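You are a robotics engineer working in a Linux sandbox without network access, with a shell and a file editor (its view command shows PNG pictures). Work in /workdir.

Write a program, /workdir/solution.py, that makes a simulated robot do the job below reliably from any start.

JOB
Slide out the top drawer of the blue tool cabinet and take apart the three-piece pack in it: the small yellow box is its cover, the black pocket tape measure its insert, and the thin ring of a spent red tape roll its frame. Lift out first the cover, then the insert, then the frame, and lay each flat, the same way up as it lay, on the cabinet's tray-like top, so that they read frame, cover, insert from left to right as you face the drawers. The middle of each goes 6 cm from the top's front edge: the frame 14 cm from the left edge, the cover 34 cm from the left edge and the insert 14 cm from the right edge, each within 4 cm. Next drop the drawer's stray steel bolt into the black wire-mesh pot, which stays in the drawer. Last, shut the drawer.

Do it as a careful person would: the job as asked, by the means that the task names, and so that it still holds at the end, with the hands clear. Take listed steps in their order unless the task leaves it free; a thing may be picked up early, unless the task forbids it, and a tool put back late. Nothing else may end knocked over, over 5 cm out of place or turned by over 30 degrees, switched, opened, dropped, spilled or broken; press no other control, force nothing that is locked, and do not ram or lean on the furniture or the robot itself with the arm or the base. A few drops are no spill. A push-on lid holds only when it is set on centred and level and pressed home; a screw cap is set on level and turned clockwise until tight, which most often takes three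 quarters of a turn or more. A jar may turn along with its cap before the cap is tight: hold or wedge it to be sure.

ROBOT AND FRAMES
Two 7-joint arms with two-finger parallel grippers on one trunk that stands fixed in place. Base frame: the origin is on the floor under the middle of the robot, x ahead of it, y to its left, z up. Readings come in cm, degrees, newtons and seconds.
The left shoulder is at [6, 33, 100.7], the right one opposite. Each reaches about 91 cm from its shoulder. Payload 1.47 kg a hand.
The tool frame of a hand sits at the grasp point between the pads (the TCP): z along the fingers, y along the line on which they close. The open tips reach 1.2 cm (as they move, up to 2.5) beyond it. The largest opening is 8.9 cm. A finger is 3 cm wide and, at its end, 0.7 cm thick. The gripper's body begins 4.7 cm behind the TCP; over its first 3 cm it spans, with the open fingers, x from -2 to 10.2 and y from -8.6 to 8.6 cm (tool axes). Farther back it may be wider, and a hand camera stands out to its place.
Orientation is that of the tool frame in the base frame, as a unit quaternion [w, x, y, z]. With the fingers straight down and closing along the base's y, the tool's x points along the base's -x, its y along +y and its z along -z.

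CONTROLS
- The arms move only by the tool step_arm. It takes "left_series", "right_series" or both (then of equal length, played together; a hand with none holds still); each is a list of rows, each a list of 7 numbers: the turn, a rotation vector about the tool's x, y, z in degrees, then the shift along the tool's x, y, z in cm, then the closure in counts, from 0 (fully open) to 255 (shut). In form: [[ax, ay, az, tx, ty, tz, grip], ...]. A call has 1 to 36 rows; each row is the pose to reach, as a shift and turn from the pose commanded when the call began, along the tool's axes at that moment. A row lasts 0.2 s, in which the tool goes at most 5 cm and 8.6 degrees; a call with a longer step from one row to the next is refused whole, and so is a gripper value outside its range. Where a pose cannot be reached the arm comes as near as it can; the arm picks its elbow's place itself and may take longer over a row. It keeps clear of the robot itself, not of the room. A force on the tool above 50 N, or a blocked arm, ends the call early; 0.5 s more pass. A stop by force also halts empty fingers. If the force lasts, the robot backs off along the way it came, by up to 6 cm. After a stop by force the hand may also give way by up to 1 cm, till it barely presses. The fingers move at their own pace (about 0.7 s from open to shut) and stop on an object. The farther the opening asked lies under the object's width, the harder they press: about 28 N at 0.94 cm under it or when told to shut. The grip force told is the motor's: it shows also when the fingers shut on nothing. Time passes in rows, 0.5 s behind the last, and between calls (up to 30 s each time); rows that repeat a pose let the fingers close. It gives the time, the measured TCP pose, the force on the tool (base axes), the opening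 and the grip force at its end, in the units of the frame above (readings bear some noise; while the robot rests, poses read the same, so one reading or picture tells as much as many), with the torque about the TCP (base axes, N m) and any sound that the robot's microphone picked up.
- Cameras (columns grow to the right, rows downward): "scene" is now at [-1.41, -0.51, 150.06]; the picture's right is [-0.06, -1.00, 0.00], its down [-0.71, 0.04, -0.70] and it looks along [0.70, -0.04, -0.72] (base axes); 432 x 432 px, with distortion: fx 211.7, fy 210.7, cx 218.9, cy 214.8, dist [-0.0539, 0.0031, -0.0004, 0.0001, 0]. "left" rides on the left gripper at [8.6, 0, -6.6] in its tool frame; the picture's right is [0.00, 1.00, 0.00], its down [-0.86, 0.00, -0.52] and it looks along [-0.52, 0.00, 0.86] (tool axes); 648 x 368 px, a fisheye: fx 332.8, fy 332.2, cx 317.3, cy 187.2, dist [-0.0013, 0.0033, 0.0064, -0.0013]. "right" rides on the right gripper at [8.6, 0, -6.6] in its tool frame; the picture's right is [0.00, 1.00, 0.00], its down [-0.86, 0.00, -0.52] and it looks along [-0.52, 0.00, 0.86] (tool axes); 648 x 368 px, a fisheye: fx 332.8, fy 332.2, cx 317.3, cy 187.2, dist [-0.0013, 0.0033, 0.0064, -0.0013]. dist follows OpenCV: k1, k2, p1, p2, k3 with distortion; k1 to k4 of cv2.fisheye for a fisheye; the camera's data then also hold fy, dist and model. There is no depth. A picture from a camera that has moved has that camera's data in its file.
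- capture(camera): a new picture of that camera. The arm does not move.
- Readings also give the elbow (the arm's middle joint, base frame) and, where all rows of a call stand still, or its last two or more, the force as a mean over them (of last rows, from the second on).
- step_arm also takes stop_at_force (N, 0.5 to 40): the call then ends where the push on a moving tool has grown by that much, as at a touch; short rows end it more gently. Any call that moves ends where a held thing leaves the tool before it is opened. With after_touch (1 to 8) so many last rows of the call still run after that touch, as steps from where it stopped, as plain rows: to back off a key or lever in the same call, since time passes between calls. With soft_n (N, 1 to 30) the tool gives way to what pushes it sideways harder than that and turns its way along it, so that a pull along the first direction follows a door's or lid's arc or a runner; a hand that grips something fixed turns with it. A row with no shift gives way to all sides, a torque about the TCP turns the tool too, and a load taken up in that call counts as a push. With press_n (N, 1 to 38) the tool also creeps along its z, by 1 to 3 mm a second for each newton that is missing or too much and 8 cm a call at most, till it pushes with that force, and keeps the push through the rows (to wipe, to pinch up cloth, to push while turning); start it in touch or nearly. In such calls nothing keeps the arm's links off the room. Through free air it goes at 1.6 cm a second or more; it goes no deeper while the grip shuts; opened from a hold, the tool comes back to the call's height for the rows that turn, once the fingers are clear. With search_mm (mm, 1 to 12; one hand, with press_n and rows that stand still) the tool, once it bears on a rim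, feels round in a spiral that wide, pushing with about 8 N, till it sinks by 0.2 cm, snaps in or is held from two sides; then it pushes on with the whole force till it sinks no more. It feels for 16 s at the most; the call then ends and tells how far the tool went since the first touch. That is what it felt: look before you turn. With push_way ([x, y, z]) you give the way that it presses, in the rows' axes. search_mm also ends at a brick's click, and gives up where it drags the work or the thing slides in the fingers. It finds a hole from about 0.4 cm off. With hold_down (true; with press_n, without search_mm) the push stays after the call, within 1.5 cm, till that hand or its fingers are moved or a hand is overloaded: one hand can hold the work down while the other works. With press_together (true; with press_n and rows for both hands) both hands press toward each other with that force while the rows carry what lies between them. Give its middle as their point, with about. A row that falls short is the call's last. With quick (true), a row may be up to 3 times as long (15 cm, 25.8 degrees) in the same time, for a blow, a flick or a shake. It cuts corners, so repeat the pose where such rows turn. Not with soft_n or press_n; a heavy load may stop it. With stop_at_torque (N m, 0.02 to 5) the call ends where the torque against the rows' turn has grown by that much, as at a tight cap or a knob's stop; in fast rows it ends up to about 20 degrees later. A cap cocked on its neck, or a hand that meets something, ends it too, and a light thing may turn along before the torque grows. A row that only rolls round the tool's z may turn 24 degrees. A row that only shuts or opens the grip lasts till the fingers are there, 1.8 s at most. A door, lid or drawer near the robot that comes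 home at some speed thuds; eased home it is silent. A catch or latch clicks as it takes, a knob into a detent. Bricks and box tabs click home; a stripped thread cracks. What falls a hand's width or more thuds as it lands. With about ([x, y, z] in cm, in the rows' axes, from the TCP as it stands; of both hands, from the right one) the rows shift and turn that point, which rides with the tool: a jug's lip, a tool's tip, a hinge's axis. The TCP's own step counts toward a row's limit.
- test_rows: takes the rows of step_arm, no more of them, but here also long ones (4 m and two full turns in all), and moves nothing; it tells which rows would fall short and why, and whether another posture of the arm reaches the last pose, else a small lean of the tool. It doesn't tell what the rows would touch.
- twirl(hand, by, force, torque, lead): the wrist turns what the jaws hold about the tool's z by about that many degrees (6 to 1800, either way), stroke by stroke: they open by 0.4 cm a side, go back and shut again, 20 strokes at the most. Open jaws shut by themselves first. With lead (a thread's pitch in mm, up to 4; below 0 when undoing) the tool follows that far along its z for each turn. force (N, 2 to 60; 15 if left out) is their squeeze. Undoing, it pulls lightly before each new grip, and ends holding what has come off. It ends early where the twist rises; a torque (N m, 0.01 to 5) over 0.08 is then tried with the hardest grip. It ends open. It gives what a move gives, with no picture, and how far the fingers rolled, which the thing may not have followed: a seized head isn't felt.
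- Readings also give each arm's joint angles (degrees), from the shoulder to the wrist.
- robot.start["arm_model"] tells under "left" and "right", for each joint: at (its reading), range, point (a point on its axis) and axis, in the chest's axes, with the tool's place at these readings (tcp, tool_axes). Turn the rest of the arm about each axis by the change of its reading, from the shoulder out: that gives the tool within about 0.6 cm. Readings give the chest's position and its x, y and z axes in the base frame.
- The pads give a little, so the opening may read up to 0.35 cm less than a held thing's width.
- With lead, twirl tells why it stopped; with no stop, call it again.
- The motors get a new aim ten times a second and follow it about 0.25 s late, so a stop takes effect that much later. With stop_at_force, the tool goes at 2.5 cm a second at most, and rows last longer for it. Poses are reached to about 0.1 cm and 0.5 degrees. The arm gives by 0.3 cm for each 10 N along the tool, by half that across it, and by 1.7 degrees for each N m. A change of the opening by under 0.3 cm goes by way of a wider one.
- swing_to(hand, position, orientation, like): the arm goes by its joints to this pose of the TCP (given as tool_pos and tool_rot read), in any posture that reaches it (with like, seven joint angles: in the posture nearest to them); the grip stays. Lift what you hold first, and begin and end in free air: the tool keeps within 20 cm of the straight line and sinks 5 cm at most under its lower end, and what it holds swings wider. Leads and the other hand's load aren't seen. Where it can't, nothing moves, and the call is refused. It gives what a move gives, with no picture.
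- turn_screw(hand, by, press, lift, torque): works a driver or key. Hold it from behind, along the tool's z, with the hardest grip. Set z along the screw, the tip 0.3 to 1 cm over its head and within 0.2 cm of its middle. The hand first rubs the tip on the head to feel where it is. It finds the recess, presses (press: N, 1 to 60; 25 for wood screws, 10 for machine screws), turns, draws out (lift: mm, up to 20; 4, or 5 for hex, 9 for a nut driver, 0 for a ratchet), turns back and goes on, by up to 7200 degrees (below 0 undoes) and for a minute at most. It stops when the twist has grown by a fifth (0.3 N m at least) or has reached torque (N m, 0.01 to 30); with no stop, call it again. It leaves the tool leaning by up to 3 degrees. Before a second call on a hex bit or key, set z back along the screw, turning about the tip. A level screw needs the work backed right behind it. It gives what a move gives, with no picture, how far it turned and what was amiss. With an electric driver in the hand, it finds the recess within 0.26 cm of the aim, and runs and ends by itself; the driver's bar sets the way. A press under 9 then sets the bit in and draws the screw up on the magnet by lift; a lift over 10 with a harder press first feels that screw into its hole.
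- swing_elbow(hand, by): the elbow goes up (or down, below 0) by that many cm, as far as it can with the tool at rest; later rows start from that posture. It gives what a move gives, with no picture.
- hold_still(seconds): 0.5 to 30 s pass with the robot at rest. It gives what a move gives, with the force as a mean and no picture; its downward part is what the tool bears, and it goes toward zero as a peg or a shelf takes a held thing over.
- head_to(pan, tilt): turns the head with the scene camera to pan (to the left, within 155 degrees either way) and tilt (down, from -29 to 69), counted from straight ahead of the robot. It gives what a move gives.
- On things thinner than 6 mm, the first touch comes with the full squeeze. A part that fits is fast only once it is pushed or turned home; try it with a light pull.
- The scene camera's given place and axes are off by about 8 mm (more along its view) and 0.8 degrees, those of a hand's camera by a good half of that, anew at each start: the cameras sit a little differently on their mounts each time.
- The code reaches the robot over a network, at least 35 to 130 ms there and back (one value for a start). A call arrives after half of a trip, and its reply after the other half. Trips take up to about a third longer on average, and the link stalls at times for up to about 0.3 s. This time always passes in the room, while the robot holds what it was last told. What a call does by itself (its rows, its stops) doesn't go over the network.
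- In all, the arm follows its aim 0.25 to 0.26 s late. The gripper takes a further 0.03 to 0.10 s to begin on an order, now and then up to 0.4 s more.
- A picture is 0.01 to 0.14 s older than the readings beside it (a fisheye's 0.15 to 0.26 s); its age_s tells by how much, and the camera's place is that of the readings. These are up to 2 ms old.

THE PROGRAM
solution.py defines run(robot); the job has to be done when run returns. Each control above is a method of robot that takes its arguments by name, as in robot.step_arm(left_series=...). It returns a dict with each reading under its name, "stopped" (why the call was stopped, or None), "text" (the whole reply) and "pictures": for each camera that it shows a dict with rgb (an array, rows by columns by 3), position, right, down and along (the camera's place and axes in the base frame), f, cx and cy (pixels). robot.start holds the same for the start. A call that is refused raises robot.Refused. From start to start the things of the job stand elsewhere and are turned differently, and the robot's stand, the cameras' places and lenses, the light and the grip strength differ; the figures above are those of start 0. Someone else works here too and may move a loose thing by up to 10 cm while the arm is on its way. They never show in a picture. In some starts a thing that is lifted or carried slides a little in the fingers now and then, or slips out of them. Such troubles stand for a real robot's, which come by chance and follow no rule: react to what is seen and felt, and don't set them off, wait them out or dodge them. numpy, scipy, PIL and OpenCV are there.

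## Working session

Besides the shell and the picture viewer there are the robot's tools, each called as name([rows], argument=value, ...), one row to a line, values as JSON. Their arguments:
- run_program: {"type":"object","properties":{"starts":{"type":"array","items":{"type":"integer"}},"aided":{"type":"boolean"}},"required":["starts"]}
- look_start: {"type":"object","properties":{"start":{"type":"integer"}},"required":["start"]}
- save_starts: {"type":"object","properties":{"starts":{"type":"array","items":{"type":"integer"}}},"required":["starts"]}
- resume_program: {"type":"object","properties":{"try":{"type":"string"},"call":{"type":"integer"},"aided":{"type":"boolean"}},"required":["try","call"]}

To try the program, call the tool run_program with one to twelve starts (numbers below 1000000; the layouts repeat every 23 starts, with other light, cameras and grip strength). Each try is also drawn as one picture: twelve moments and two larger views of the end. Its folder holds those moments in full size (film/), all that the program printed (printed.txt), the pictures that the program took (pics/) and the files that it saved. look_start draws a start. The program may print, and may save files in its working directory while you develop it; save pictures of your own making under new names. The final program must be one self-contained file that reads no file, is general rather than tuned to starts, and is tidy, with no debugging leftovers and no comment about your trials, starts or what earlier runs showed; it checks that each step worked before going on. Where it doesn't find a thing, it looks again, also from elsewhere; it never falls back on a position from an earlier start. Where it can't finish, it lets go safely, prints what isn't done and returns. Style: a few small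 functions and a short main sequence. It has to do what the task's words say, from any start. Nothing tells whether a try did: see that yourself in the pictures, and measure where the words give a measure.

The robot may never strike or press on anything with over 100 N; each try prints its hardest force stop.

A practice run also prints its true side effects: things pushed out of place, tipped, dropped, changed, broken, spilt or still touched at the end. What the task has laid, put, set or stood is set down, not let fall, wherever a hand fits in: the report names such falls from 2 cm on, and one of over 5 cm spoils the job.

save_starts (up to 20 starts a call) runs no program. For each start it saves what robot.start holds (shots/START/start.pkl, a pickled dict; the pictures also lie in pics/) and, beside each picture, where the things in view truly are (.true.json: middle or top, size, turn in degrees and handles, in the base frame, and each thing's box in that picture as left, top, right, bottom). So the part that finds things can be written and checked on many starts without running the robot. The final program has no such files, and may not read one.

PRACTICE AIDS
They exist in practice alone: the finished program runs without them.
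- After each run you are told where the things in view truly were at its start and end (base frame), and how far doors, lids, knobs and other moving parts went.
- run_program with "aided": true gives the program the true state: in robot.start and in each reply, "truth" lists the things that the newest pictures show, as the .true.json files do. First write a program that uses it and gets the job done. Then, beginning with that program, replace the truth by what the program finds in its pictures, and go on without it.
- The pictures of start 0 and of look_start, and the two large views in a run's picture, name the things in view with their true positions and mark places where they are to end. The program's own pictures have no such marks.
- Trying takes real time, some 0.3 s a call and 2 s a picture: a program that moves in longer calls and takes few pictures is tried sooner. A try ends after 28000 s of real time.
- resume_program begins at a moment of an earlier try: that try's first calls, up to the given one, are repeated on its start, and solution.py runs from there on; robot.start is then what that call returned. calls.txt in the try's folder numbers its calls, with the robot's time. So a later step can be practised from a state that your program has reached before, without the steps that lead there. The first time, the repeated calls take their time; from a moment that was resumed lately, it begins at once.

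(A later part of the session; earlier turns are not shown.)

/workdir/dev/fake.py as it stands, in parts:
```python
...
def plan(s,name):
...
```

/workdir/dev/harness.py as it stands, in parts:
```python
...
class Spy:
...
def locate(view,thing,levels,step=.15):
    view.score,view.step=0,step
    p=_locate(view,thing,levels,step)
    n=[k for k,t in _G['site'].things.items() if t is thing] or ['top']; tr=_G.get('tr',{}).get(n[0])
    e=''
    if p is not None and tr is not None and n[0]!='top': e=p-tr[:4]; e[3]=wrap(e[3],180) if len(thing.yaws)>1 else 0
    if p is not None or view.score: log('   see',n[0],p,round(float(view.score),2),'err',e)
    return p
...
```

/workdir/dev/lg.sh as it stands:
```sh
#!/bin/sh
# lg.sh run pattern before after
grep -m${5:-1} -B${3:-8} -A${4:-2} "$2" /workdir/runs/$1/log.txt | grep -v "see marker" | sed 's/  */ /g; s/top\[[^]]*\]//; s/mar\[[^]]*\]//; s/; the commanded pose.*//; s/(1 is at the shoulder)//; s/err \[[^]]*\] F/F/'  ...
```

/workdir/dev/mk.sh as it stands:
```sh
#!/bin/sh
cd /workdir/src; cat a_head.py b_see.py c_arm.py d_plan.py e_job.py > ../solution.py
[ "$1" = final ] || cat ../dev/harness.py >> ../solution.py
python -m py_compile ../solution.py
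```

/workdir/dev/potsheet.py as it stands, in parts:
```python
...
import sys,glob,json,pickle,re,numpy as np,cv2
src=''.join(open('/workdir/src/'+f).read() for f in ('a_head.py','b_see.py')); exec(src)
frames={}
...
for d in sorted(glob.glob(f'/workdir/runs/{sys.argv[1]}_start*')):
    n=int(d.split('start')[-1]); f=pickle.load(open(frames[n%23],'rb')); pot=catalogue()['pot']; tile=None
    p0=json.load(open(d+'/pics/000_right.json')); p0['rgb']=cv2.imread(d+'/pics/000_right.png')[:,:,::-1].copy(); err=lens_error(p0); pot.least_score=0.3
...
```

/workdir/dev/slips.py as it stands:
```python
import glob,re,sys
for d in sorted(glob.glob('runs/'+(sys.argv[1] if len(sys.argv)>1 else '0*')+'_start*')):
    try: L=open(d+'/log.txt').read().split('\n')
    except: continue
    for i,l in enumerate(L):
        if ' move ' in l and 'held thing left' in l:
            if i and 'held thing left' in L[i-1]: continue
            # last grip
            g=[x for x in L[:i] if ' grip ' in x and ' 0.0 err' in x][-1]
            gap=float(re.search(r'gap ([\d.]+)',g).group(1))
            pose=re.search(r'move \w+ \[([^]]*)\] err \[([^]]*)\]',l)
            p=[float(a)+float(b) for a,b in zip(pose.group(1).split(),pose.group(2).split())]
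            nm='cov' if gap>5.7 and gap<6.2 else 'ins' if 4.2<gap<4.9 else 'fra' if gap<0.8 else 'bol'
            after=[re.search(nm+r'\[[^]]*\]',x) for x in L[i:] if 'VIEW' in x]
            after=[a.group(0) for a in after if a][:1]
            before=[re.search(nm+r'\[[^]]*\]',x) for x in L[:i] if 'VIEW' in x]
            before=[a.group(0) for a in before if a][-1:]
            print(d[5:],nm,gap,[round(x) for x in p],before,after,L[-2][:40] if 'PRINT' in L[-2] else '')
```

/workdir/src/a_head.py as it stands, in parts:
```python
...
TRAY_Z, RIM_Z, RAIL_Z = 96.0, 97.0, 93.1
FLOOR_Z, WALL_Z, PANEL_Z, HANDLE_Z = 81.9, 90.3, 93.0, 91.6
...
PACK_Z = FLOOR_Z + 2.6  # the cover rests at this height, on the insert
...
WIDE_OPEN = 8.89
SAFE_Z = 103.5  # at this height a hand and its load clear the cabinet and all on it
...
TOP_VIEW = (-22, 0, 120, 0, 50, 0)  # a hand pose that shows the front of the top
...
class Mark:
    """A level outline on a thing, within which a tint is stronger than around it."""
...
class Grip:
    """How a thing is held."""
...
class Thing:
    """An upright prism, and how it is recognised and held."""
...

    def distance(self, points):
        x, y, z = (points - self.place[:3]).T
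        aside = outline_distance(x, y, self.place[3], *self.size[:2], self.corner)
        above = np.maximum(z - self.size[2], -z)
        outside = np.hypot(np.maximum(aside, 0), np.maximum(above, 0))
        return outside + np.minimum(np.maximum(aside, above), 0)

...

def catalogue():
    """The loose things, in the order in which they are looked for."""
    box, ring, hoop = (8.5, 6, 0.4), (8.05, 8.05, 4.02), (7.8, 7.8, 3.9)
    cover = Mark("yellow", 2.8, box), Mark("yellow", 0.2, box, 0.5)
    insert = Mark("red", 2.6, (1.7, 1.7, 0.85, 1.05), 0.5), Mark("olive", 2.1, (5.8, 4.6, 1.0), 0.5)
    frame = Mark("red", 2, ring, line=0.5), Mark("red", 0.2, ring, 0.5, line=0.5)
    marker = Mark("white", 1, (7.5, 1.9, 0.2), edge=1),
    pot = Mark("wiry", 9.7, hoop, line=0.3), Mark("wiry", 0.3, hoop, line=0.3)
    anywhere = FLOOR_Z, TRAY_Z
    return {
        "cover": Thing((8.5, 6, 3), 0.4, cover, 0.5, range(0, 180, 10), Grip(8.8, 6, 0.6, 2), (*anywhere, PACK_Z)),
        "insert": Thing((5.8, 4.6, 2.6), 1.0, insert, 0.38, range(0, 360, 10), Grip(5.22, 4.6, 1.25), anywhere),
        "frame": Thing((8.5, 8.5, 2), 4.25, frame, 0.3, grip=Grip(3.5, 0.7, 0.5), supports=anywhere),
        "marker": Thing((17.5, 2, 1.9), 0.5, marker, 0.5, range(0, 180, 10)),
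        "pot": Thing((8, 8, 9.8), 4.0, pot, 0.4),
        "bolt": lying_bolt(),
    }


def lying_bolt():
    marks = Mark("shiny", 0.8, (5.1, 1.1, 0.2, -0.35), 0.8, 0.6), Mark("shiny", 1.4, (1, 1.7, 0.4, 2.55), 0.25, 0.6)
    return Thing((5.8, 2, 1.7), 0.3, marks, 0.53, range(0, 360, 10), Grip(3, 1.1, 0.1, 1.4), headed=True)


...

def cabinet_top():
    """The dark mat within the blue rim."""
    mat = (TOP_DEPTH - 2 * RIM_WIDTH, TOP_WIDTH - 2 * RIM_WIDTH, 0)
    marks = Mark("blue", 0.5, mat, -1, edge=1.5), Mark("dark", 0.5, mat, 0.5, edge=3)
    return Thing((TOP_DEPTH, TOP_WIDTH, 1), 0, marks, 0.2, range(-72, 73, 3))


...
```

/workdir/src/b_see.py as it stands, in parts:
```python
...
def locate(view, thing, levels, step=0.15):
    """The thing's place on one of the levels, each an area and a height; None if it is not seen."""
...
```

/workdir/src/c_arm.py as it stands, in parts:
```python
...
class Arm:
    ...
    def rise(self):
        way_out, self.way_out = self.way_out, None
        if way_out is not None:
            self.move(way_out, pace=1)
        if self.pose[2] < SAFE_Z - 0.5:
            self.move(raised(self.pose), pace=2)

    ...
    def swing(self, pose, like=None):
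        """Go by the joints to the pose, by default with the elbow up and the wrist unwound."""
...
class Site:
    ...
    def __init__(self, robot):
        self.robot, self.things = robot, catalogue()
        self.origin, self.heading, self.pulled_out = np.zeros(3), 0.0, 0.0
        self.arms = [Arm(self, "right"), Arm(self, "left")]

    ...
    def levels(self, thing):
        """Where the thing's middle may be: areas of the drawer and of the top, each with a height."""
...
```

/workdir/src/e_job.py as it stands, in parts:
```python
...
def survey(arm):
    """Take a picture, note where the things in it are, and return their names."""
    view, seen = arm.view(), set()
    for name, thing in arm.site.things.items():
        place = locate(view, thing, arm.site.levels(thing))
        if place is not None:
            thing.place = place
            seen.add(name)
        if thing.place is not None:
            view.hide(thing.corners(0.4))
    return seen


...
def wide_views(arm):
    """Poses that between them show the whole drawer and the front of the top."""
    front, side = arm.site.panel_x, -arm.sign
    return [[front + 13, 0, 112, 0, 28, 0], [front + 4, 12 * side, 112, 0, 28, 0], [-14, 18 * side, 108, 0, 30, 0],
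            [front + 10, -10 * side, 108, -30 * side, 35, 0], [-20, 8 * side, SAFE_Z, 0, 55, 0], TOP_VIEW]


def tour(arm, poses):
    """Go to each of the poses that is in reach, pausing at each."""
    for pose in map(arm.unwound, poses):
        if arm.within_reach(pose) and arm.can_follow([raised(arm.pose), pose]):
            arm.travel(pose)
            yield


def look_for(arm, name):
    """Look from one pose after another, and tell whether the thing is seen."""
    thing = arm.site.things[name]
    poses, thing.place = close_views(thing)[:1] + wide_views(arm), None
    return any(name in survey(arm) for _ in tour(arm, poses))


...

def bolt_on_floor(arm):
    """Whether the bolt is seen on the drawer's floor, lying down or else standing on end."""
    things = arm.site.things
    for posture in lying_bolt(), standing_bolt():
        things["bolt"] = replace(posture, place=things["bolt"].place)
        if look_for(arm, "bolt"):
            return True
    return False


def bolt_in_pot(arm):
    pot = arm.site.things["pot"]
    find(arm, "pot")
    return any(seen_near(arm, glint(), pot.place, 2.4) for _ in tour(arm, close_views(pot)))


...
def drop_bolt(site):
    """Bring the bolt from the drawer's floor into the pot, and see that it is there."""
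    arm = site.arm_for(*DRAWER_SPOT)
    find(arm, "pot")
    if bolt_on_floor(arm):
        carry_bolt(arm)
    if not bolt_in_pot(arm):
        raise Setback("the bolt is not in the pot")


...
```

```bash
cd /workdir && python - <<'E'
def sub(f,a,b,n=1):
    s=open(f).read(); assert s.count(a)==n,(f,a,s.count(a)); open(f,'w').write(s.replace(a,b))
A,B,C,D,J=('src/'+x for x in('a_head.py','b_see.py','c_arm.py','d_plan.py','e_job.py'))
s=open(A).read(); i=s.index('def catalogue'); j=s.index('def cabinet_top')
s=s[:i]+'''def catalogue():
    """The loose things, in the order in which they are looked for, each in the postures that it may have."""
    box, ring, hoop = (8.5, 6, 0.4), (8.05, 8.05, 4.02), (7.8, 7.8, 3.9)
    cover = Mark("yellow", 2.8, box), Mark("yellow", 0.2, box, 0.5)
    insert = Mark("red", 2.6, (1.7, 1.7, 0.85, 1.05), 0.5), Mark("olive", 2.1, (5.8, 4.6, 1.0), 0.5)
    frame = Mark("red", 2, ring, line=0.5), Mark("red", 0.2, ring, 0.5, line=0.5)
    marker = Mark("white", 1, (7.5, 1.9, 0.2), edge=1),
    pot = Mark("wiry", 9.7, hoop, line=0.3), Mark("wiry", 0.3, hoop, line=0.3)
    bolt = Mark("shiny", 0.8, (5.1, 1.1, 0.2, -0.35), 0.8, 0.6), Mark("shiny", 1.4, (1, 1.7, 0.4, 2.55), 0.25, 0.6)
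    bolt_on_end = Mark("shiny", 5.7, (1.1, 1.1, 0.55), 0.6, 1), Mark("shiny", 0.6, (1.7, 1.7, 0.85), 0.4, 1)
    in_or_out = FLOOR_Z, TRAY_Z
    return {
        "cover": [Thing((8.5, 6, 3), 0.4, cover, 0.5, range(0, 180, 10), Grip(8.8, 6, 0.6, 2), (*in_or_out, PACK_Z))],
        "insert": [Thing((5.8, 4.6, 2.6), 1.0, insert, 0.38, range(0, 360, 10), Grip(5.22, 4.6, 1.25), in_or_out)],
        "frame": [Thing((8.5, 8.5, 2), 4.25, frame, 0.3, grip=Grip(3.5, 0.7, 0.5), supports=in_or_out)],
        "marker": [Thing((17.5, 2, 1.9), 0.5, marker, 0.5, range(0, 180, 10))],
        "pot": [Thing((8, 8, 9.8), 4.0, pot, 0.4)],
        "bolt": [Thing((5.8, 2, 1.7), 0.3, bolt, 0.53, range(0, 360, 10), Grip(3, 1.1, 0.1, 1.4), headed=True),
                 Thing((2, 2, 5.8), 1.0, bolt_on_end, 0.62, grip=Grip(4.5, 1.1, 3))],
    }


'''+s[j:]
open(A,'w').write(s)
sub(A,'''    def distance(self, points):
''','''    def adopt(self, posture, place):
        vars(self).update(vars(posture), place=place)

    def distance(self, points):
''')
sub(C,"self.robot, self.things = robot, catalogue()","self.robot, self.things = robot, {name: postures[0] for name, postures in catalogue().items()}")
sub(J,'''    """Take a picture, note where the things in it are, and return their names."""
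    view, seen = arm.view(), set()
    for name, thing in arm.site.things.items():
        place = locate(view, thing, arm.site.levels(thing))
        if place is not None:
            thing.place = place
            seen.add(name)
''','''    """Take a picture, note where and how the things in it lie, and return their names."""
    view, seen = arm.view(), set()
    for name, thing in arm.site.things.items():
        for posture in catalogue()[name]:
            place = locate(view, posture, arm.site.levels(posture))
            if place is not None:
                thing.adopt(posture, place)
                seen.add(name)
                break
''')
sub(J,"[-20, 8 * side, SAFE_Z, 0, 55, 0], TOP_VIEW]","[-20, 8 * side, SAFE_Z, 0, 55, 0]]")
sub(J,'"""Poses that between them show the whole drawer and the front of the top."""','"""Poses that between them show the whole drawer."""')
sub(J,'''    return any(name in survey(arm) for _ in tour(arm, poses))
''','''    if any(name in survey(arm) for _ in tour(arm, poses)):
        return True
    arm.rise()
    arm.swing(np.array(TOP_VIEW))  # this also frees an arm that is too cramped to reach the other poses
    return name in survey(arm)
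''')
s=open(J).read(); i=s.index('def bolt_on_floor'); j=s.index('def bolt_in_pot'); open(J,'w').write(s[:i]+s[j:])
sub(J,"    if bolt_on_floor(arm):",'    if look_for(arm, "bolt"):')
sub('dev/harness.py',"if t is thing] or ['top']","if t is thing or any(p.marks==thing.marks for p in catalogue()[k])] or ['top']")
sub('dev/potsheet.py',"catalogue()['pot']","catalogue()['pot'][0]")
E
cat > dev/inject.py <<'E'

# ---- practice only: let go of each thing once, somewhere on its way, to exercise the recovery
_I={'done':set(),'rows':None}
_close_on=close_on
def close_on(arm,name,plan):
    _close_on(arm,name,plan)
    if 'rng' not in _I: _I['rng']=np.random.default_rng(int(abs(arm.robot.start['right_tool_pos'][0])*1000)+SEED)
    _I['rows']=None
    if plan.firm and name not in _I['done']:
        _I['done'].add(name); _I.update(rows=int(_I['rng'].integers(14,46 if name=='bolt' else 40)),gap=arm.gap,side=arm.side)
_get=Spy.__getattr__
def _getattr(s,n):
    f=_get(s,n)
    if n!='step_arm': return f
    def g(**k):
        key=_I.get('side','')+'_series'
        if _I['rows'] is None or key not in k: return f(**k)
        rows=k[key]
        if rows[0][6]<250: _I['rows']=None; return f(**k)
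        if len(rows)<=_I['rows']: _I['rows']-=len(rows); return f(**k)
        i=_I['rows']; _I['rows']=None; c=round(255*(1-(_I['gap']+.5)/WIDE_OPEN))
        k[key]=rows[:i]+[r[:6]+[c] for r in (rows[i:]+rows[-1:]*3)[:3]]; f(**k)
        f(**{key:[[0]*6+[c]]*2}); r=f(**{key:[[0]*6+[255]]*5})
        return dict(r,stopped='the held thing left the tool (let go on purpose)')
    return g
Spy.__getattr__=_getattr
E
dev/mk.sh; echo "SEED=1" >> solution.py; cat dev/inject.py >> solution.py; awk 'length>120' src/*.py; python -m py_compile solution.py
```

```text
(no output)
```

run_program(starts=[0,1,2,3,5,6,8,9,13,17,18,20], aided=true)

```text
start 0: the program ran to its end; ended at 457 s after 214 calls; force stops 0; side effects: washer box was dropped, not set down; pocket rule was dropped, not set down; roll spent was dropped, not set down; picture: runs/029_start0/film.png
truly, at the start (base frame, cm): top tool cabinet drawer middle [81.2, 5.0, 85.2], slid to 0.0 (shut 0.0, open 37.5); tool cabinet top top [91.8, 5.0, 96.0], turned -90.0 degrees
truly, at the end (base frame, cm): top tool cabinet drawer middle [81.2, 5.0, 85.2], slid to -0.0 (shut 0.0, open 37.5); washer box middle [75.7, 5.3, 97.5], turned 180.0 degrees; tool cabinet top top [91.8, 5.0, 96.0], turned -90.0 degrees; pocket tape measure middle [74.7, -14.7, 97.3], turned 180.0 degrees; spent tape roll middle [76.0, 25.1, 97.0], turned 163.0 degrees; bolt middle [97.5, -16.8, 82.8], turned -141.0 degrees; pen pot middle [98.4, -17.9, 86.8], turned 79.0 degrees
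truly, parts that move: top tool cabinet drawer slides from 0 (shut) to 375 (open) mm: 0 at the start, 0 to 375 on the way, -0 at the end; second tool cabinet drawer slides from 0 (shut) to 375 (open) mm: 0 at the start, 0 to 0 on the way, 0 at the end; third tool cabinet drawer slides from 0 (shut) to 375 (open) mm: 0 at the start, 0 to 0 on the way, 0 at the end; fourth tool cabinet drawer slides from 0 (shut) to 375 (open) mm: 0 at the start, 0 to 0 on the way, 0 at the end
Setback: the left hand did not get through: the held thing left the tool (let go on purpose)
Setback: the right hand did not get through: the held thing left the tool (let go on purpose)
Setback: the left hand did not get through: the held thing left the tool (let go on purpose)
Setback: the right hand did not get through: the held thing left the tool (let go on purpose)
The job is done.

start 1: the program ran to its end; ended at 442 s after 205 calls; force stops 0; side effects: roll spent tipped; roll spent was dropped, not set down; pocket rule was dropped, not set down; washer box was dropped, not set down; picture: runs/029_start1/film.png
truly, at the start (base frame, cm): top tool cabinet drawer middle [81.2, 5.0, 85.2], slid to 0.0 (shut 0.0, open 37.5); tool cabinet top top [91.8, 5.0, 96.0], turned -90.0 degrees
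truly, at the end (base frame, cm): top tool cabinet drawer middle [81.2, 5.0, 85.2], slid to -0.0 (shut 0.0, open 37.5); washer box middle [75.9, 5.2, 97.5], turned -180.0 degrees; tool cabinet top top [91.8, 5.0, 96.0], turned -90.0 degrees; pocket tape measure middle [74.6, -14.9, 97.3], turned 179.0 degrees; spent tape roll middle [75.9, 25.0, 97.0], turned 105.0 degrees; pen pot middle [97.4, -9.4, 86.8], turned 166.0 degrees
truly, parts that move: top tool cabinet drawer slides from 0 (shut) to 375 (open) mm: 0 at the start, 0 to 375 on the way, -0 at the end; second tool cabinet drawer slides from 0 (shut) to 375 (open) mm: 0 at the start, 0 to 0 on the way, 0 at the end; third tool cabinet drawer slides from 0 (shut) to 375 (open) mm: 0 at the start, 0 to 0 on the way, 0 at the end
Setback: the left hand did not get through: the held thing left the tool (let go on purpose)
Setback: the right hand did not get through: the held thing left the tool (let go on purpose)
Setback: the left hand did not get through: the held thing left the tool (let go on purpose)
Setback: the right hand did not get through: the held thing left the tool (let go on purpose)
The job is done.

start 2: the program ran to its end; ended at 456 s after 263 calls; force stops 0; side effects: pocket rule tipped; washer box was dropped, not set down; pocket rule was dropped, not set down; picture: runs/029_start2/film.png
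truly, at the start (base frame, cm): top tool cabinet drawer middle [76.2, 5.0, 85.2], slid to 0.0 (shut 0.0, open 37.5); tool cabinet top top [86.8, 5.0, 96.0], turned -90.0 degrees
truly, at the end (base frame, cm): top tool cabinet drawer middle [38.7, 5.0, 85.2], slid to 37.5 (shut 0.0, open 37.5); washer box middle [70.3, 5.8, 97.5], turned 180.0 degrees; tool cabinet top top [86.8, 5.0, 96.0], turned -90.0 degrees; pocket tape measure middle [59.2, -9.6, 83.2], turned -7.0 degrees; spent tape roll middle [40.3, 5.1, 82.9], turned -180.0 degrees; bolt middle [50.3, -18.9, 82.8], turned 21.0 degrees; pen pot middle [62.1, 4.0, 86.8], turned 155.0 degrees; marker pen middle [40.4, 25.0, 82.8], turned -180.0 degrees
truly, parts that move: top tool cabinet drawer slides from 0 (shut) to 375 (open) mm: 0 at the start, 0 to 375 on the way, 375 at the end; second tool cabinet drawer slides from 0 (shut) to 375 (open) mm: 0 at the start, 0 to 0 on the way, 0 at the end; third tool cabinet drawer slides from 0 (shut) to 375 (open) mm: 0 at the start, 0 to 0 on the way, 0 at the end
Setback: the left hand did not get through: the held thing left the tool (let go on purpose)
Setback: the right hand did not get through: stopped in row 9 (right hand): the held thing left the tool; the commanded pose is now the measured one
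Setback: the right hand did not get through: stopped in row 18 (right hand): the held thing left the tool; the commanded pose is now the measured one
Setback: the insert is not to be seen
Setback: the insert is not to be seen
Setback: the insert is not to be seen
Setback: the insert is not to be seen
Setback: the insert is not to be seen
Setback: the insert is not to be seen
Setback: the insert is not to be seen
Setback: the insert is not to be seen
Setback: the insert is not to be seen
Setback: the insert is not to be seen
Not done: lay out the insert; lay out the frame; drop the bolt into the pot; check the pieces; shut the drawer; check the pieces once more; take the h

start 3: the program ran to its end; ended at 825 s after 489 calls; force stops 0; side effects: pocket rule was dropped, not set down; spent tape roll was let fall 4 cm into its place; picture: runs/029_start3/film.png
truly, at the start (base frame, cm): top tool cabinet drawer middle [81.2, 5.0, 85.2], slid to 0.0 (shut 0.0, open 37.5); tool cabinet top top [91.8, 5.0, 96.0], turned -90.0 degrees
truly, at the end (base frame, cm): top tool cabinet drawer middle [43.7, 5.0, 85.2], slid to 37.49 (shut 0.0, open 37.5); washer box middle [76.1, 5.8, 97.5], turned 180.0 degrees; tool cabinet top top [91.8, 5.0, 96.0], turned -90.0 degrees; pocket tape measure middle [74.8, -14.2, 97.3], turned 180.0 degrees; spent tape roll middle [75.1, 24.1, 97.0], turned -165.0 degrees; bolt middle [58.7, -17.7, 82.8], turned -103.0 degrees; pen pot middle [44.2, -16.0, 86.8], turned -96.0 degrees; marker pen middle [45.4, 25.0, 82.8], turned 180.0 degrees
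truly, parts that move: top tool cabinet drawer slides from 0 (shut) to 375 (open) mm: 0 at the start, 0 to 375 on the way, 374.9 at the end; second tool cabinet drawer slides from 0 (shut) to 375 (open) mm: 0 at the start, 0 to 0 on the way, 0 at the end; third tool cabinet drawer slides from 0 (shut) to 375 (open) mm: 0 at the start, 0 to 0 on the way, 0 at the end
Setback: the left hand did not get through: the held thing left the tool (let go on purpose)
Setback: the hand does not hold the cover
Setback: the right hand did not get through: the held thing left the tool (let go on purpose)
Setback: the fingers do not get down beside the insert
Setback: the fingers do not get down beside the insert
Setback: the fingers do not get down beside the insert
Setback: the fingers do not get down beside the insert
Setback: the fingers do not get down beside the insert
Setback: the fingers do not get down beside the insert
Setback: the fingers do not get down beside the insert
Setback: the fingers do not get down beside the insert
Setback: the fingers do not get down beside the insert
Setback: the left hand did not get through: the held thing left the tool (let go on purpose)
Setback: the frame is not to be seen
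Setback: the frame is not to be seen
Setback: the frame is not to be seen
Setback: the frame is not to be seen
Setback: the frame is not to be seen
Setback: the frame is not to be seen
Setback: the frame is not to be seen
Setback: the frame is not to be seen
Setback: the frame is not to be seen
Setback: the frame is not to be seen
Setback: the frame is not to be seen
Not done: lay out the frame; drop the bolt into the pot; check the pieces; shut the drawer; check the pieces once more; take the hands clear

start 5: the program ran to its end; ended at 628 s after 219 calls; force stops 0; side effects: pocket rule was dropped, not set down; pocket tape measure was let fall 18 cm into its place; picture: runs/029_start5/film.png
truly, at the start (base frame, cm): top tool cabinet drawer middle [57.4, -57.4, 85.2], slid to 0.0 (shut 0.0, open 37.5); tool cabinet top top [64.9, -64.9, 96.0], turned -135.0 degrees
truly, at the end (base frame, cm): top tool cabinet drawer middle [36.5, -36.5, 85.2], slid to 29.56 (shut 0.0, open 37.5); washer box middle [54.2, -53.4, 97.5], turned 134.0 degrees; tool cabinet top top [64.9, -64.9, 96.0], turned -135.0 degrees; pocket tape measure middle [38.9, -56.4, 83.2], turned 136.0 degrees; spent tape roll middle [37.4, -38.3, 82.9], turned 131.0 degrees; bolt middle [42.9, -48.0, 82.8], turned 113.0 degrees; pen pot middle [29.4, -56.2, 86.8], turned 148.0 degrees; marker pen middle [51.9, -23.6, 82.8], turned 135.0 degrees; second tool cabinet drawer middle [57.4, -57.4, 72.6], slid to 0.0 (shut 0.0, open 37.5)
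truly, parts that move: top tool cabinet drawer slides from 0 (shut) to 375 (open) mm: 0 at the start, 0 to 295.7 on the way, 295.6 at the end; second tool cabinet drawer slides from 0 (shut) to 375 (open) mm: 0 at the start, 0 to 0 on the way, 0 at the end; third tool cabinet drawer slides from 0 (shut) to 375 (open) mm: 0 at the start, 0 to 0 on the way, 0 at the end; fourth tool cabinet drawer slides from 0 (shut) to 375 (open) mm: 0 at the start, 0 to 0 on the way, 0 at the end
Setback: the right hand did not get through: the held thing left the tool (let go on purpose)
Setback: the hand does not hold the cover
Setback: the cover had to be shifted into the open first
Setback: the cover had to be shifted into the open first
Setback: the right hand did not get through: the held thing left the tool (let go on purpose)
Setback: the hand finds no clear way
Setback: the hand finds no clear way
Setback: the hand finds no clear way
Setback: the hand finds no clear way
Setback: the hand finds no clear way
Setback: the hand finds no clear way
Setback: the fingers do not get down beside the insert
Setback: the hand finds no clear way
Setback: the hand finds no clear way
Setback: the hand finds no clear way
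Setback: the hand finds no clear way
Not done: lay out the insert; lay out the frame; drop the bolt into the pot; check the pieces; shut the drawer; check the pieces once more; take the h

start 6: the program ran to its end; ended at 157 s after 76 calls; force stops 0; side effects: washer box tipped; washer box was dropped, not set down; washer box was let fall 18 cm into its place; picture: runs/029_start6/film.png
truly, at the start (base frame, cm): top tool cabinet drawer middle [86.2, 0.0, 85.2], slid to 0.0 (shut 0.0, open 37.5); tool cabinet top top [96.8, 0.0, 96.0], turned -90.0 degrees
truly, at the end (base frame, cm): top tool cabinet drawer middle [48.7, 0.0, 85.2], slid to 37.47 (shut 0.0, open 37.5); washer box middle [72.4, -0.2, 83.4], turned -35.0 degrees; tool cabinet top top [96.8, 0.0, 96.0], turned -90.0 degrees; pocket tape measure middle [50.4, 0.0, 83.2], turned -179.0 degrees; spent tape roll middle [50.4, 0.0, 82.9], turned 180.0 degrees; bolt middle [71.8, -18.3, 82.8], turned -81.0 degrees; pen pot middle [58.5, 5.4, 86.8], turned 114.0 degrees; marker pen middle [50.4, 20.0, 82.8], turned 180.0 degrees; second tool cabinet drawer middle [86.2, 0.0, 72.6], slid to 0.0 (shut 0.0, open 37.5)
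truly, parts that move: top tool cabinet drawer slides from 0 (shut) to 375 (open) mm: 0 at the start, 0 to 375 on the way, 374.7 at the end; second tool cabinet drawer slides from 0 (shut) to 375 (open) mm: 0 at the start, 0 to 0 on the way, 0 at the end; third tool cabinet drawer slides from 0 (shut) to 375 (open) mm: 0 at the start, 0 to 0 on the way, 0 at the end
Setback: the left hand did not get through: the held thing left the tool (let go on purpose)
Setback: the hand finds no clear way
Setback: the hand finds no clear way
Setback: the hand finds no clear way
Setback: the hand finds no clear way
Setback: the hand finds no clear way
Setback: the hand finds no clear way
Setback: the hand finds no clear way
Setback: the hand finds no clear way
Setback: the hand finds no clear way
Setback: the hand finds no clear way
Setback: the hand finds no clear way
Not done: lay out the cover; lay out the insert; lay out the frame; drop the bolt into the pot; check the pieces; shut the drawer; check the pieces on

start 8: the program ran to its end; ended at 583 s after 284 calls; force stops 0; side effects: washer box was dropped, not set down; pocket rule was dropped, not set down; picture: runs/029_start8/film.png
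truly, at the start (base frame, cm): top tool cabinet drawer middle [76.2, 0.0, 85.2], slid to 0.0 (shut 0.0, open 37.5); tool cabinet top top [86.8, 0.0, 96.0], turned -90.0 degrees
truly, at the end (base frame, cm): top tool cabinet drawer middle [76.2, 0.0, 85.2], slid to -0.0 (shut 0.0, open 37.5); washer box middle [71.7, 0.8, 97.5], turned 165.0 degrees; tool cabinet top top [86.8, 0.0, 96.0], turned -90.0 degrees; pocket tape measure middle [70.1, -19.3, 97.3], turned 179.0 degrees; spent tape roll middle [71.2, 20.9, 97.0], turned -164.0 degrees
truly, parts that move: top tool cabinet drawer slides from 0 (shut) to 375 (open) mm: 0 at the start, 0 to 375 on the way, -0 at the end; second tool cabinet drawer slides from 0 (shut) to 375 (open) mm: 0 at the start, 0 to 0 on the way, 0 at the end; third tool cabinet drawer slides from 0 (shut) to 375 (open) mm: 0 at the start, 0 to 0 on the way, 0 at the end; fourth tool cabinet drawer slides from 0 (shut) to 375 (open) mm: 0 at the start, 0 to 0 on the way, 0 at the end
Setback: the left hand did not get through: the held thing left the tool (let go on purpose)
Setback: the cover had to be shifted into the open first
Setback: the hand does not hold the cover
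Setback: the right hand did not get through: the held thing left the tool (let go on purpose)
Setback: the left hand did not get through: stopped in row 9 (left hand): the held thing left the tool; the commanded pose is now the measured one
Setback: the right hand did not get through: the held thing left the tool (let go on purpose)
Setback: the bolt had to be shifted into the open first
The job is done.

start 9: the program ran to its end; ended at 421 s after 205 calls; force stops 0; side effects: pocket rule was dropped, not set down; washer box was dropped, not set down; picture: runs/029_start9/film.png
truly, at the start (base frame, cm): top tool cabinet drawer middle [76.2, 10.0, 85.2], slid to 0.0 (shut 0.0, open 37.5); tool cabinet top top [86.8, 10.0, 96.0], turned -90.0 degrees
truly, at the end (base frame, cm): top tool cabinet drawer middle [76.2, 10.0, 85.2], slid to -0.0 (shut 0.0, open 37.5); washer box middle [70.9, 9.5, 97.5], turned 180.0 degrees; tool cabinet top top [86.8, 10.0, 96.0], turned -90.0 degrees; pocket tape measure middle [69.6, -10.5, 97.3], turned 180.0 degrees; spent tape roll middle [71.0, 29.4, 97.0], turned 179.0 degrees; pen pot middle [97.4, 3.2, 86.8], turned 100.0 degrees
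truly, parts that move: top tool cabinet drawer slides from 0 (shut) to 375 (open) mm: 0 at the start, 0 to 375 on the way, -0 at the end; second tool cabinet drawer slides from 0 (shut) to 375 (open) mm: 0 at the start, 0 to 0 on the way, 0 at the end; third tool cabinet drawer slides from 0 (shut) to 375 (open) mm: 0 at the start, 0 to 0 on the way, 0 at the end
Setback: the left hand did not get through: the held thing left the tool (let go on purpose)
Setback: the right hand did not get through: the held thing left the tool (let go on purpose)
Setback: the left hand did not get through: the held thing left the tool (let go on purpose)
Setback: the right hand did not get through: the held thing left the tool (let go on purpose)
The job is done.

start 13: the program ran to its end; ended at 572 s after 263 calls; force stops 0; side effects: washer box was dropped, not set down; roll spent was dropped, not set down; pocket rule was dropped, not set down; picture: runs/029_start13/film.png
truly, at the start (base frame, cm): top tool cabinet drawer middle [81.2, 0.0, 85.2], slid to 0.0 (shut 0.0, open 37.5); tool cabinet top top [91.8, 0.0, 96.0], turned -90.0 degrees
truly, at the end (base frame, cm): top tool cabinet drawer middle [81.2, 0.0, 85.2], slid to -0.0 (shut 0.0, open 37.5); washer box middle [76.3, 0.3, 97.5], turned 165.0 degrees; tool cabinet top top [91.8, 0.0, 96.0], turned -90.0 degrees; pocket tape measure middle [74.5, -19.7, 97.3], turned 180.0 degrees; spent tape roll middle [76.0, 20.5, 97.0], turned -174.0 degrees
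truly, parts that move: top tool cabinet drawer slides from 0 (shut) to 375 (open) mm: 0 at the start, 0 to 375 on the way, -0 at the end; second tool cabinet drawer slides from 0 (shut) to 375 (open) mm: 0 at the start, 0 to 0 on the way, 0 at the end; third tool cabinet drawer slides from 0 (shut) to 375 (open) mm: 0 at the start, 0 to 0 on the way, 0 at the end
Setback: the left hand did not get through: the held thing left the tool (let go on purpose)
Setback: the right hand did not get through: the held thing left the tool (let go on purpose)
Setback: the left hand did not get through: the held thing left the tool (let go on purpose)
Setback: the hand does not hold the frame
Setback: the right hand did not get through: the held thing left the tool (let go on purpose)
Setback: the bolt had to be shifted into the open first
The job is done.

start 17: the program ran to its end; ended at 501 s after 242 calls; force stops 0; side effects: roll spent was dropped, not set down; washer box was dropped, not set down; pocket tape measure was let fall 4 cm into its place; picture: runs/029_start17/film.png
truly, at the start (base frame, cm): top tool cabinet drawer middle [81.2, 5.0, 85.2], slid to 0.0 (shut 0.0, open 37.5); tool cabinet top top [91.8, 5.0, 96.0], turned -90.0 degrees
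truly, at the end (base frame, cm): top tool cabinet drawer middle [81.2, 5.0, 85.2], slid to -0.0 (shut 0.0, open 37.5); washer box middle [75.8, 5.6, 97.5], turned 179.0 degrees; tool cabinet top top [91.8, 5.0, 96.0], turned -90.0 degrees; pocket tape measure middle [72.8, -14.3, 97.3], turned 178.0 degrees; spent tape roll middle [76.2, 25.3, 97.0], turned 162.0 degrees
truly, parts that move: top tool cabinet drawer slides from 0 (shut) to 375 (open) mm: 0 at the start, 0 to 375 on the way, -0 at the end; second tool cabinet drawer slides from 0 (shut) to 375 (open) mm: 0 at the start, 0 to 0 on the way, 0 at the end; third tool cabinet drawer slides from 0 (shut) to 375 (open) mm: 0 at the start, 0 to 0 on the way, 0 at the end
Setback: the left hand did not get through: the held thing left the tool (let go on purpose)
Setback: the right hand did not get through: the held thing left the tool (let go on purpose)
Setback: the left hand did not get through: the held thing left the tool (let go on purpose)
Setback: the bolt had to be shifted into the open first
Setback: the right hand did not get through: the held thing left the tool (let go on purpose)
The job is done.

start 18: the program ran to its end; ended at 749 s after 402 calls; force stops 0; side effects: roll spent tipped; roll spent was dropped, not set down; washer box was dropped, not set down; pocket rule was dropped, not set down; spent tape roll was let fall 14 cm into its place; picture: runs/029_start18/film.png
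truly, at the start (base frame, cm): top tool cabinet drawer middle [64.5, -57.4, 85.2], slid to 0.0 (shut 0.0, open 37.5); tool cabinet top top [72.0, -64.9, 96.0], turned -135.0 degrees
truly, at the end (base frame, cm): top tool cabinet drawer middle [40.2, -33.1, 85.2], slid to 34.37 (shut 0.0, open 37.5); washer box middle [60.8, -53.7, 97.5], turned 135.0 degrees; tool cabinet top top [72.0, -64.9, 96.0], turned -135.0 degrees; pocket tape measure middle [45.6, -66.9, 97.3], turned 135.0 degrees; spent tape roll middle [64.3, -43.0, 86.1], turned 139.0 degrees; bolt middle [22.7, -52.4, 82.8], turned 139.0 degrees; pen pot middle [37.9, -49.7, 86.8], turned -145.0 degrees; marker pen middle [55.5, -20.2, 82.8], turned 135.0 degrees
truly, parts that move: top tool cabinet drawer slides from 0 (shut) to 375 (open) mm: 0 at the start, 0 to 343.7 on the way, 343.7 at the end; second tool cabinet drawer slides from 0 (shut) to 375 (open) mm: 0 at the start, 0 to 0 on the way, 0 at the end; third tool cabinet drawer slides from 0 (shut) to 375 (open) mm: 0 at the start, 0 to 0 on the way, 0 at the end
Setback: the right hand did not get through: the held thing left the tool (let go on purpose)
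Setback: the right hand did not get through: the held thing left the tool (let go on purpose)
Setback: the insert had to be shifted into the open first
Setback: the insert had to be shifted into the open first
Setback: the insert had to be shifted into the open first
Setback: the insert had to be shifted into the open first
Setback: the right hand did not get through: the held thing left the tool (let go on purpose)
Setback: the frame is not to be seen
Setback: the frame is not to be seen
Setback: the frame is not to be seen
Setback: the frame is not to be seen
Setback: the frame is not to be seen
Setback: the frame is not to be seen
Setback: the frame is not to be seen
Setback: the frame is not to be seen
Setback: the frame is not to be seen
Setback: the frame is not to be seen
Setback: the frame is not to be seen
Not done: lay out the frame; drop the bolt into the pot; check the pieces; shut the drawer; check the pieces once more; take the hands clear

start 20: the program ran to its end; ended at 536 s after 306 calls; force stops 0; side effects: roll spent tipped; roll spent was dropped, not set down; washer box was dropped, not set down; pocket rule was dropped, not set down; spent tape roll was let fall 15 cm into its place; picture: runs/029_start20/film.png
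truly, at the start (base frame, cm): top tool cabinet drawer middle [76.2, 5.0, 85.2], slid to 0.0 (shut 0.0, open 37.5); tool cabinet top top [86.8, 5.0, 96.0], turned -90.0 degrees
truly, at the end (base frame, cm): top tool cabinet drawer middle [38.7, 5.0, 85.2], slid to 37.49 (shut 0.0, open 37.5); washer box middle [70.6, 5.6, 97.5], turned 180.0 degrees; tool cabinet top top [86.8, 5.0, 96.0], turned -90.0 degrees; pocket tape measure middle [69.7, -14.4, 97.3], turned -180.0 degrees; spent tape roll middle [49.9, 6.4, 86.1], turned 165.0 degrees; bolt middle [45.7, -5.5, 82.8], turned 158.0 degrees; pen pot middle [56.1, 1.4, 86.8], turned 61.0 degrees; marker pen middle [40.4, 25.0, 82.8], turned 180.0 degrees
truly, parts that move: top tool cabinet drawer slides from 0 (shut) to 375 (open) mm: 0 at the start, 0 to 375 on the way, 374.9 at the end; second tool cabinet drawer slides from 0 (shut) to 375 (open) mm: 0 at the start, 0 to 0 on the way, 0 at the end; third tool cabinet drawer slides from 0 (shut) to 375 (open) mm: 0 at the start, 0 to 0 on the way, 0 at the end
Setback: the left hand did not get through: the held thing left the tool (let go on purpose)
Setback: the right hand did not get through: the held thing left the tool (let go on purpose)
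Setback: the left hand did not get through: the held thing left the tool (let go on purpose)
Setback: the frame is not to be seen
Setback: the frame is not to be seen
Setback: the frame is not to be seen
Setback: the frame is not to be seen
Setback: the frame is not to be seen
Setback: the frame is not to be seen
Setback: the frame is not to be seen
Setback: the frame is not to be seen
Setback: the frame is not to be seen
Setback: the frame is not to be seen
Setback: the frame is not to be seen
Not done: lay out the frame; drop the bolt into the pot; check the pieces; shut the drawer; check the pieces once more; take the hands clear
```

```bash
cd /workdir && python dev/slips.py 029 | cut -c1-150; echo; W=200 dev/lg.sh 029_start3 "do not get down" 12 0 3 | grep -E "VIEW|see ins|plan|TOUCH" | sed 's/cov\[[^]]*\]//; s/bol\[[^]]*\]//' ; sed -n '/frame is not to be/,$p' runs/029_start3/log.txt | grep -E "VIEW|see fra|move|swing" | head -22 | sed 's/  */ /g; s/cov\[[^]]*\]//; s/ins\[[^]]*\]//; s/top\[[^]]*\]//; s/mar\[[^]]*\]//; s/pot\[[^]]*\]//; s/bol\[[^]]*\]//; s/ err \[.*//' | cut -c1-120
```

```text
029_start0 cov 5.99 [-23, 0, 103, 0, 25, 0] ['cov[-23.2,-0.4,84.5,-179.7,0.0]'] ['cov[-22.7,0.1,84.5,175.3,0.0]'] PRINT The job is done.
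029_start0 ins 4.6 [-14, -6, 103, 0, 15, 0] ['ins[-23.3,-0.3,81.9,-179.7,0.0]'] ['ins[-12.9,-6.7,81.9,-158.7,0.0]'] PRINT The job is done.
029_start0 fra 0.63 [-8, 6, 103, 0, 15, 0] ['fra[-23.4,-0.4,81.9,-179.7,0.0]'] ['fra[-14.2,0.5,81.9,167.3,0.0]'] PRINT The job is done.
029_start0 bol 0.94 [-17, -22, 104, 78, 14, 0] ['bol[-22.7,-21.7,81.9,156.3,0.0]'] ['bol[-7.4,-12.7,81.9,-69.7,0.0]'] PRINT The job is done.
029_start1 cov 6.02 [-24, 0, 103, 0, 25, 0] ['cov[-23.2,-0.1,84.5,179.8,0.0]'] ['cov[-23.6,0.1,84.5,177.8,0.0]'] PRINT The job is done.
029_start1 ins 4.63 [-10, -9, 103, -1, 15, 0] ['ins[-23.3,-0.1,81.9,179.8,0.0]'] ['ins[-14.4,-3.6,81.9,-172.2,0.0]'] PRINT The job is done.
029_start1 fra 0.64 [-19, -1, 104, 0, 15, 0] ['fra[-23.3,-0.1,81.9,179.8,0.0]'] ['fra[-18.0,6.3,81.9,106.8,180.0]'] PRINT The job is done.
029_start1 bol 0.94 [-28, -16, 103, 116, 10, 0] ['bol[-28.8,-14.8,81.9,112.8,0.0]'] ['bol[-27.0,-9.8,81.9,99.8,0.0]'] PRINT The job is done.
029_start13 cov 6.0 [-21, 0, 104, 0, 30, 0] ['cov[-23.0,-0.4,84.5,-179.6,0.0]'] ['cov[-22.7,-1.1,84.5,-179.6,0.0]'] PRINT The job is done.
029_start13 ins 4.59 [-14, -7, 103, -3, 15, 0] ['ins[-23.0,-0.6,81.9,176.4,0.0]'] ['ins[-14.5,-3.8,81.9,163.4,0.0]'] PRINT The job is done.
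029_start13 fra 0.65 [-23, 4, 103, 0, 15, 0] ['fra[-23.1,-0.6,81.9,-179.6,0.0]'] ['fra[-23.5,3.3,81.9,-177.6,0.0]'] PRINT The job is done.
029_start13 bol 0.99 [-27, -17, 104, 8, -3, 0] ['bol[-31.8,-18.5,81.9,8.4,0.0]'] ['bol[-29.0,-26.6,81.2,-159.6,60.0]'] PRINT The job is done.
029_start17 cov 6.02 [-23, -1, 104, 1, 25, 0] ['cov[-23.2,-1.1,84.5,-179.0,0.0]'] ['cov[-23.1,-2.7,84.5,-179.0,0.0]'] PRINT The job is done.
029_start17 ins 4.6 [6, -20, 103, 0, 15, 0] ['ins[-23.3,-1.4,81.9,-179.0,0.0]'] ['ins[4.4,-19.9,96.0,179.0,0.0]'] PRINT The job is done.
029_start17 fra 0.65 [-21, -3, 103, 0, 15, 0] ['fra[-23.3,-1.3,81.9,-179.0,0.0]'] ['fra[-22.6,-5.9,81.9,171.0,0.0]'] PRINT The job is done.
029_start17 bol 0.95 [-14, -12, 105, 30, 19, 0] ['bol[-21.1,-18.4,81.9,87.0,0.0]'] ['bol[-8.8,-17.3,81.0,-97.0,119.0]'] PRINT The job is done.
029_start18 cov 6.01 [-20, 0, 103, 0, 0, 0] ['cov[-20.0,-0.2,84.5,-179.7,0.0]'] ['cov[-20.1,-0.2,84.5,176.3,0.0]'] PRINT Not done: lay out the frame; 
029_start18 ins 4.61 [-7, -10, 104, 0, 0, 0] ['ins[-20.2,-0.5,81.9,-179.7,0.0]'] ['ins[-11.8,-6.6,81.9,179.3,0.0]'] PRINT Not done: lay out the frame;
029_start18 fra 0.64 [1, 11, 104, 0, 10, 0] ['fra[-20.3,-0.5,81.9,-179.7,0.0]'] ['fra[2.2,9.9,81.1,-175.7,90.0]'] PRINT Not done: lay out the frame; d
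029_start2 cov 5.98 [-17, -1, 104, 0, 15, 0] ['cov[-23.3,-0.8,84.5,-180.0,0.0]'] ['cov[-16.6,-0.1,81.9,-179.0,19.0]'] PRINT Not done: lay out the inse
029_start2 ins 4.59 [-23, -1, 104, 0, 10, 0] ['ins[-23.4,-0.7,81.9,-179.0,0.0]'] ['ins[-23.5,-0.7,81.9,178.0,21.0]'] PRINT Not done: lay out the inser
029_start2 ins 4.6 [4, -19, 103, -1, 10, 0] ['ins[-23.5,-0.7,81.9,178.0,21.0]'] ['ins[-4.6,-15.3,81.9,-7.0,180.0]'] PRINT Not done: lay out the insert
029_start20 cov 5.99 [-12, 0, 104, 0, 15, 0] ['cov[-23.2,-0.4,84.5,179.6,0.0]'] ['cov[-15.9,0.6,81.9,-164.4,18.0]'] PRINT Not done: lay out the frame;
029_start20 ins 4.6 [-10, -9, 104, 1, 10, 0] ['ins[-23.8,-0.3,81.9,-179.4,0.0]'] ['ins[-15.5,-6.9,81.9,178.6,0.0]'] PRINT Not done: lay out the frame;
029_start20 fra 0.62 [-23, 4, 103, -15, 0, 0] ['fra[-23.7,-0.3,81.9,-179.4,0.0]'] ['fra[-13.8,0.9,81.1,164.6,90.0]'] PRINT Not done: lay out the frame
029_start3 cov 5.98 [7, 0, 104, -15, 25, 0] ['cov[-23.6,-0.8,84.5,-179.9,0.0]'] ['cov[4.1,0.1,96.0,165.1,7.0]'] PRINT Not done: lay out the frame; dro
029_start3 ins 4.61 [-24, 0, 103, 1, 20, 0] ['ins[-23.7,-0.7,81.9,-179.9,0.0]'] ['ins[-24.3,2.3,81.9,-166.9,27.0]'] PRINT Not done: lay out the frame;
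029_start3 fra 0.63 [7, 16, 104, 0, 15, 0] ['fra[-22.7,-0.6,81.9,-160.9,0.0]'] ['fra[5.9,18.4,96.0,-164.9,0.0]'] PRINT Not done: lay out the frame; dr
029_start5 cov 6.0 [-11, 0, 104, 0, 0, 0] ['cov[-15.5,-0.5,84.5,-179.9,0.0]'] ['cov[-13.3,-7.0,81.9,-169.9,24.0]'] PRINT Not done: lay out the insert;
029_start5 ins 4.61 [1, -16, 103, -2, 0, 0] ['ins[-15.4,-1.2,81.9,172.1,0.0]'] ['ins[-1.5,-12.9,81.9,-178.9,0.0]'] PRINT Not done: lay out the insert;
029_start6 cov 6.01 [-2, -1, 103, -9, 45, 0] ['cov[-23.1,-1.7,84.5,-179.4,0.0]'] ['cov[-1.2,-1.6,81.9,-34.4,180.0]'] PRINT Not done: lay out the cover
029_start8 cov 6.0 [1, 0, 103, -12, 20, 0] ['cov[-23.5,-0.8,84.5,-180.0,0.0]'] ['cov[-4.3,0.0,81.9,176.0,0.0]'] PRINT The job is done.
029_start8 ins 4.61 [-19, -4, 103, -1, 5, 0] ['ins[-23.6,-0.8,81.9,-180.0,0.0]'] ['ins[-23.9,-0.9,81.9,-163.0,21.0]'] PRINT The job is done.
029_start8 fra 0.65 [-24, 3, 103, 0, 5, 0] ['fra[-23.9,-0.9,81.9,-177.0,0.0]'] ['fra[-23.7,-0.6,81.9,-168.0,0.0]'] PRINT The job is done.
029_start8 bol 0.95 [-28, -23, 101, 43, -10, 0] ['bol[-29.6,-24.2,81.9,-150.0,0.0]'] ['bol[-33.0,-18.4,81.0,94.0,119.0]'] PRINT The job is done.
029_start9 cov 6.02 [-23, 0, 104, 0, 15, 0] ['cov[-23.3,0.3,84.5,-179.7,0.0]'] ['cov[-23.6,1.0,84.5,175.3,0.0]'] PRINT The job is done.
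029_start9 ins 4.56 [-7, -11, 104, -1, 10, 0] ['ins[-23.4,0.6,81.9,-179.7,0.0]'] ['ins[-13.3,-7.3,81.9,-179.7,0.0]'] PRINT The job is done.
029_start9 fra 0.65 [-23, 5, 101, 0, 5, 0] ['fra[-23.4,0.5,81.9,-179.7,0.0]'] ['fra[-22.5,6.0,81.9,-178.7,0.0]'] PRINT The job is done.
029_start9 bol 0.95 [-10, -7, 105, 0, 28, 1] ['bol[-25.8,-7.2,81.9,-157.7,0.0]'] ['bol[-19.6,-4.5,81.9,17.3,0.0]'] PRINT The job is done.

112 VIEW 18 D 38.22 D37.5   ins[-24.3,2.3,81.9,-166.9,27.0] fra[-24.3,2.3,81.9,-176.9,0.0]  pot[-24.9,-21.8,81.9,-95.9,0.0] 
 see insert [-24.32 2.1 81.9 211.4 ] 0.56 err [-0.06 -0.23 0. 18.26]
 plan cost 23.1 room 2.34 open 5.2 [ 5.72 -20. 99.94 0. 20. 0. ] 0.3 s
116 t230.5 move right [-24.6 2. 85.8 31.4 20. 0. ] F [0.1, 0.1, -0.8] gap 5.16 J [ 21 15 27 123 -27 27 37] 4 stopped in row 7 (right hand): TOUCH
118 t233.3 move right [-24.6 2. 85.8 31.4 20. 0. ] F [0.3, -0.3, -0.6] gap 4.87 J [ 21 15 27 123 -27 27 37] 4 stopped in row 4 (right hand): TOUCH
128 VIEW 20 D 38.22 D37.5   ins[-24.2,1.9,81.9,-164.9,27.0] fra[-24.2,1.9,81.9,-174.9,0.0]  pot[-24.9,-21.8,81.9,-95.9,0.0] 
 see insert [-24.17 1.8 81.9 214.2 ] 0.58 err [-0.01 -0.13 0. 19.06]
 plan cost 28.4 room 2.0 open 5.2 [ 5.65 -20. 99.99 -0. 25. 0. ] 0.4 s
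133 t256.7 move right [-24.5 1.6 85.9 34.2 25. 0. ] F [0.1, 0.7, -0.4] gap 5.19 J [ 23 13 23 127 -31 18 38] 4 stopped in row 9 (right hand): TOUCH
135 t259.2 move right [-24.5 1.6 85.9 34.2 25. 0. ] F [-0.3, -0.8, -0.1] gap 4.91 J [ 23 13 22 127 -32 18 38] 4 stopped in row 3 (right hand): TOUCH
145 VIEW 22 D 38.22 D37.5   ins[-24.1,1.6,81.9,-161.9,27.0] fra[-24.1,1.5,81.9,-172.9,0.0]  pot[-24.9,-21.8,81.9,-95.9,0.0] 
 see insert [-23.97 1.4 81.9 215.8 ] 0.59 err [ 0.09 -0.24 0. 17.66]
 plan cost 33.6 room 1.37 open 5.2 [ 5.59 -20. 100.01 -0. 30. 0. ] 0.8 s
150 t283.4 move right [-24.3 1.2 85.9 35.8 30. 0. ] F [-0.1, 0.8, 0.1] gap 5.18 J [ 27 13 17 130 -41 10 45] 4 stopped in row 10 (right hand): TOUCH
152 t286.1 move right [-24.3 1.2 85.9 35.8 30. 0. ] F [0.3, -0.9, 1.8] gap 4.94 J [ 28 12 15 131 -43 10 47] 4 stopped in row 4 (right hand): TOUCH
321 t579.0 move left [-23.2 0. 112. -0. 28. 0. ]
322 VIEW 47 D 38.22 D37.5    fra[5.9,18.4,96.0,-164.9,0.0]   
324 t583.0 move left [-32.2 12. 112. -0. 28. 0. ]
325 VIEW 48 D 38.22 D37.5    fra[5.9,18.4,96.0,-164.9,0.0]   
327 t587.3 move left [-14. 18. 108. 0. 30. 0.]
328 VIEW 49 D 38.22 D37.5    fra[5.9,18.4,96.0,-164.9,0.0]   
330 t592.2 move left [-26.2 -10. 108. -30. 35. 0. ]
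331 VIEW 50 D 38.22 D37.5    fra[5.9,18.4,96.0,-164.9,0.0]   
333 t597.0 move left [-20. 8. 103.5 0. 55. 0. ]
334 VIEW 51 D 38.22 D37.5    fra[5.9,18.4,96.0,-164.9,0.0]   
 see frame None 0.24 err 
335 t600.3 swing left [-22. 0. 120. 0. 50. 0.]
336 VIEW 52 D 38.22 D37.5    fra[5.9,18.4,96.0,-164.9,0.0]   
 see frame None 0.28 err 
338 t604.3 move left [-23.2 0. 112. -0. 28. 0. ]
339 VIEW 53 D 38.22 D37.5    fra[5.9,18.4,96.0,-164.9,0.0]   
341 t608.0 move left [-32.2 12. 112. -0. 28. 0. ]
342 VIEW 54 D 38.22 D37.5    fra[5.9,18.4,96.0,-164.9,0.0]   
344 t612.1 move left [-14. 18. 108. 0. 30. 0.]
345 VIEW 55 D 38.22 D37.5    fra[5.9,18.4,96.0,-164.9,0.0]   
347 t617.0 move left [-26.2 -10. 108. -30. 35. 0. ]
348 VIEW 56 D 38.22 D37.5    fra[5.9,18.4,96.0,-164.9,0.0]   
```

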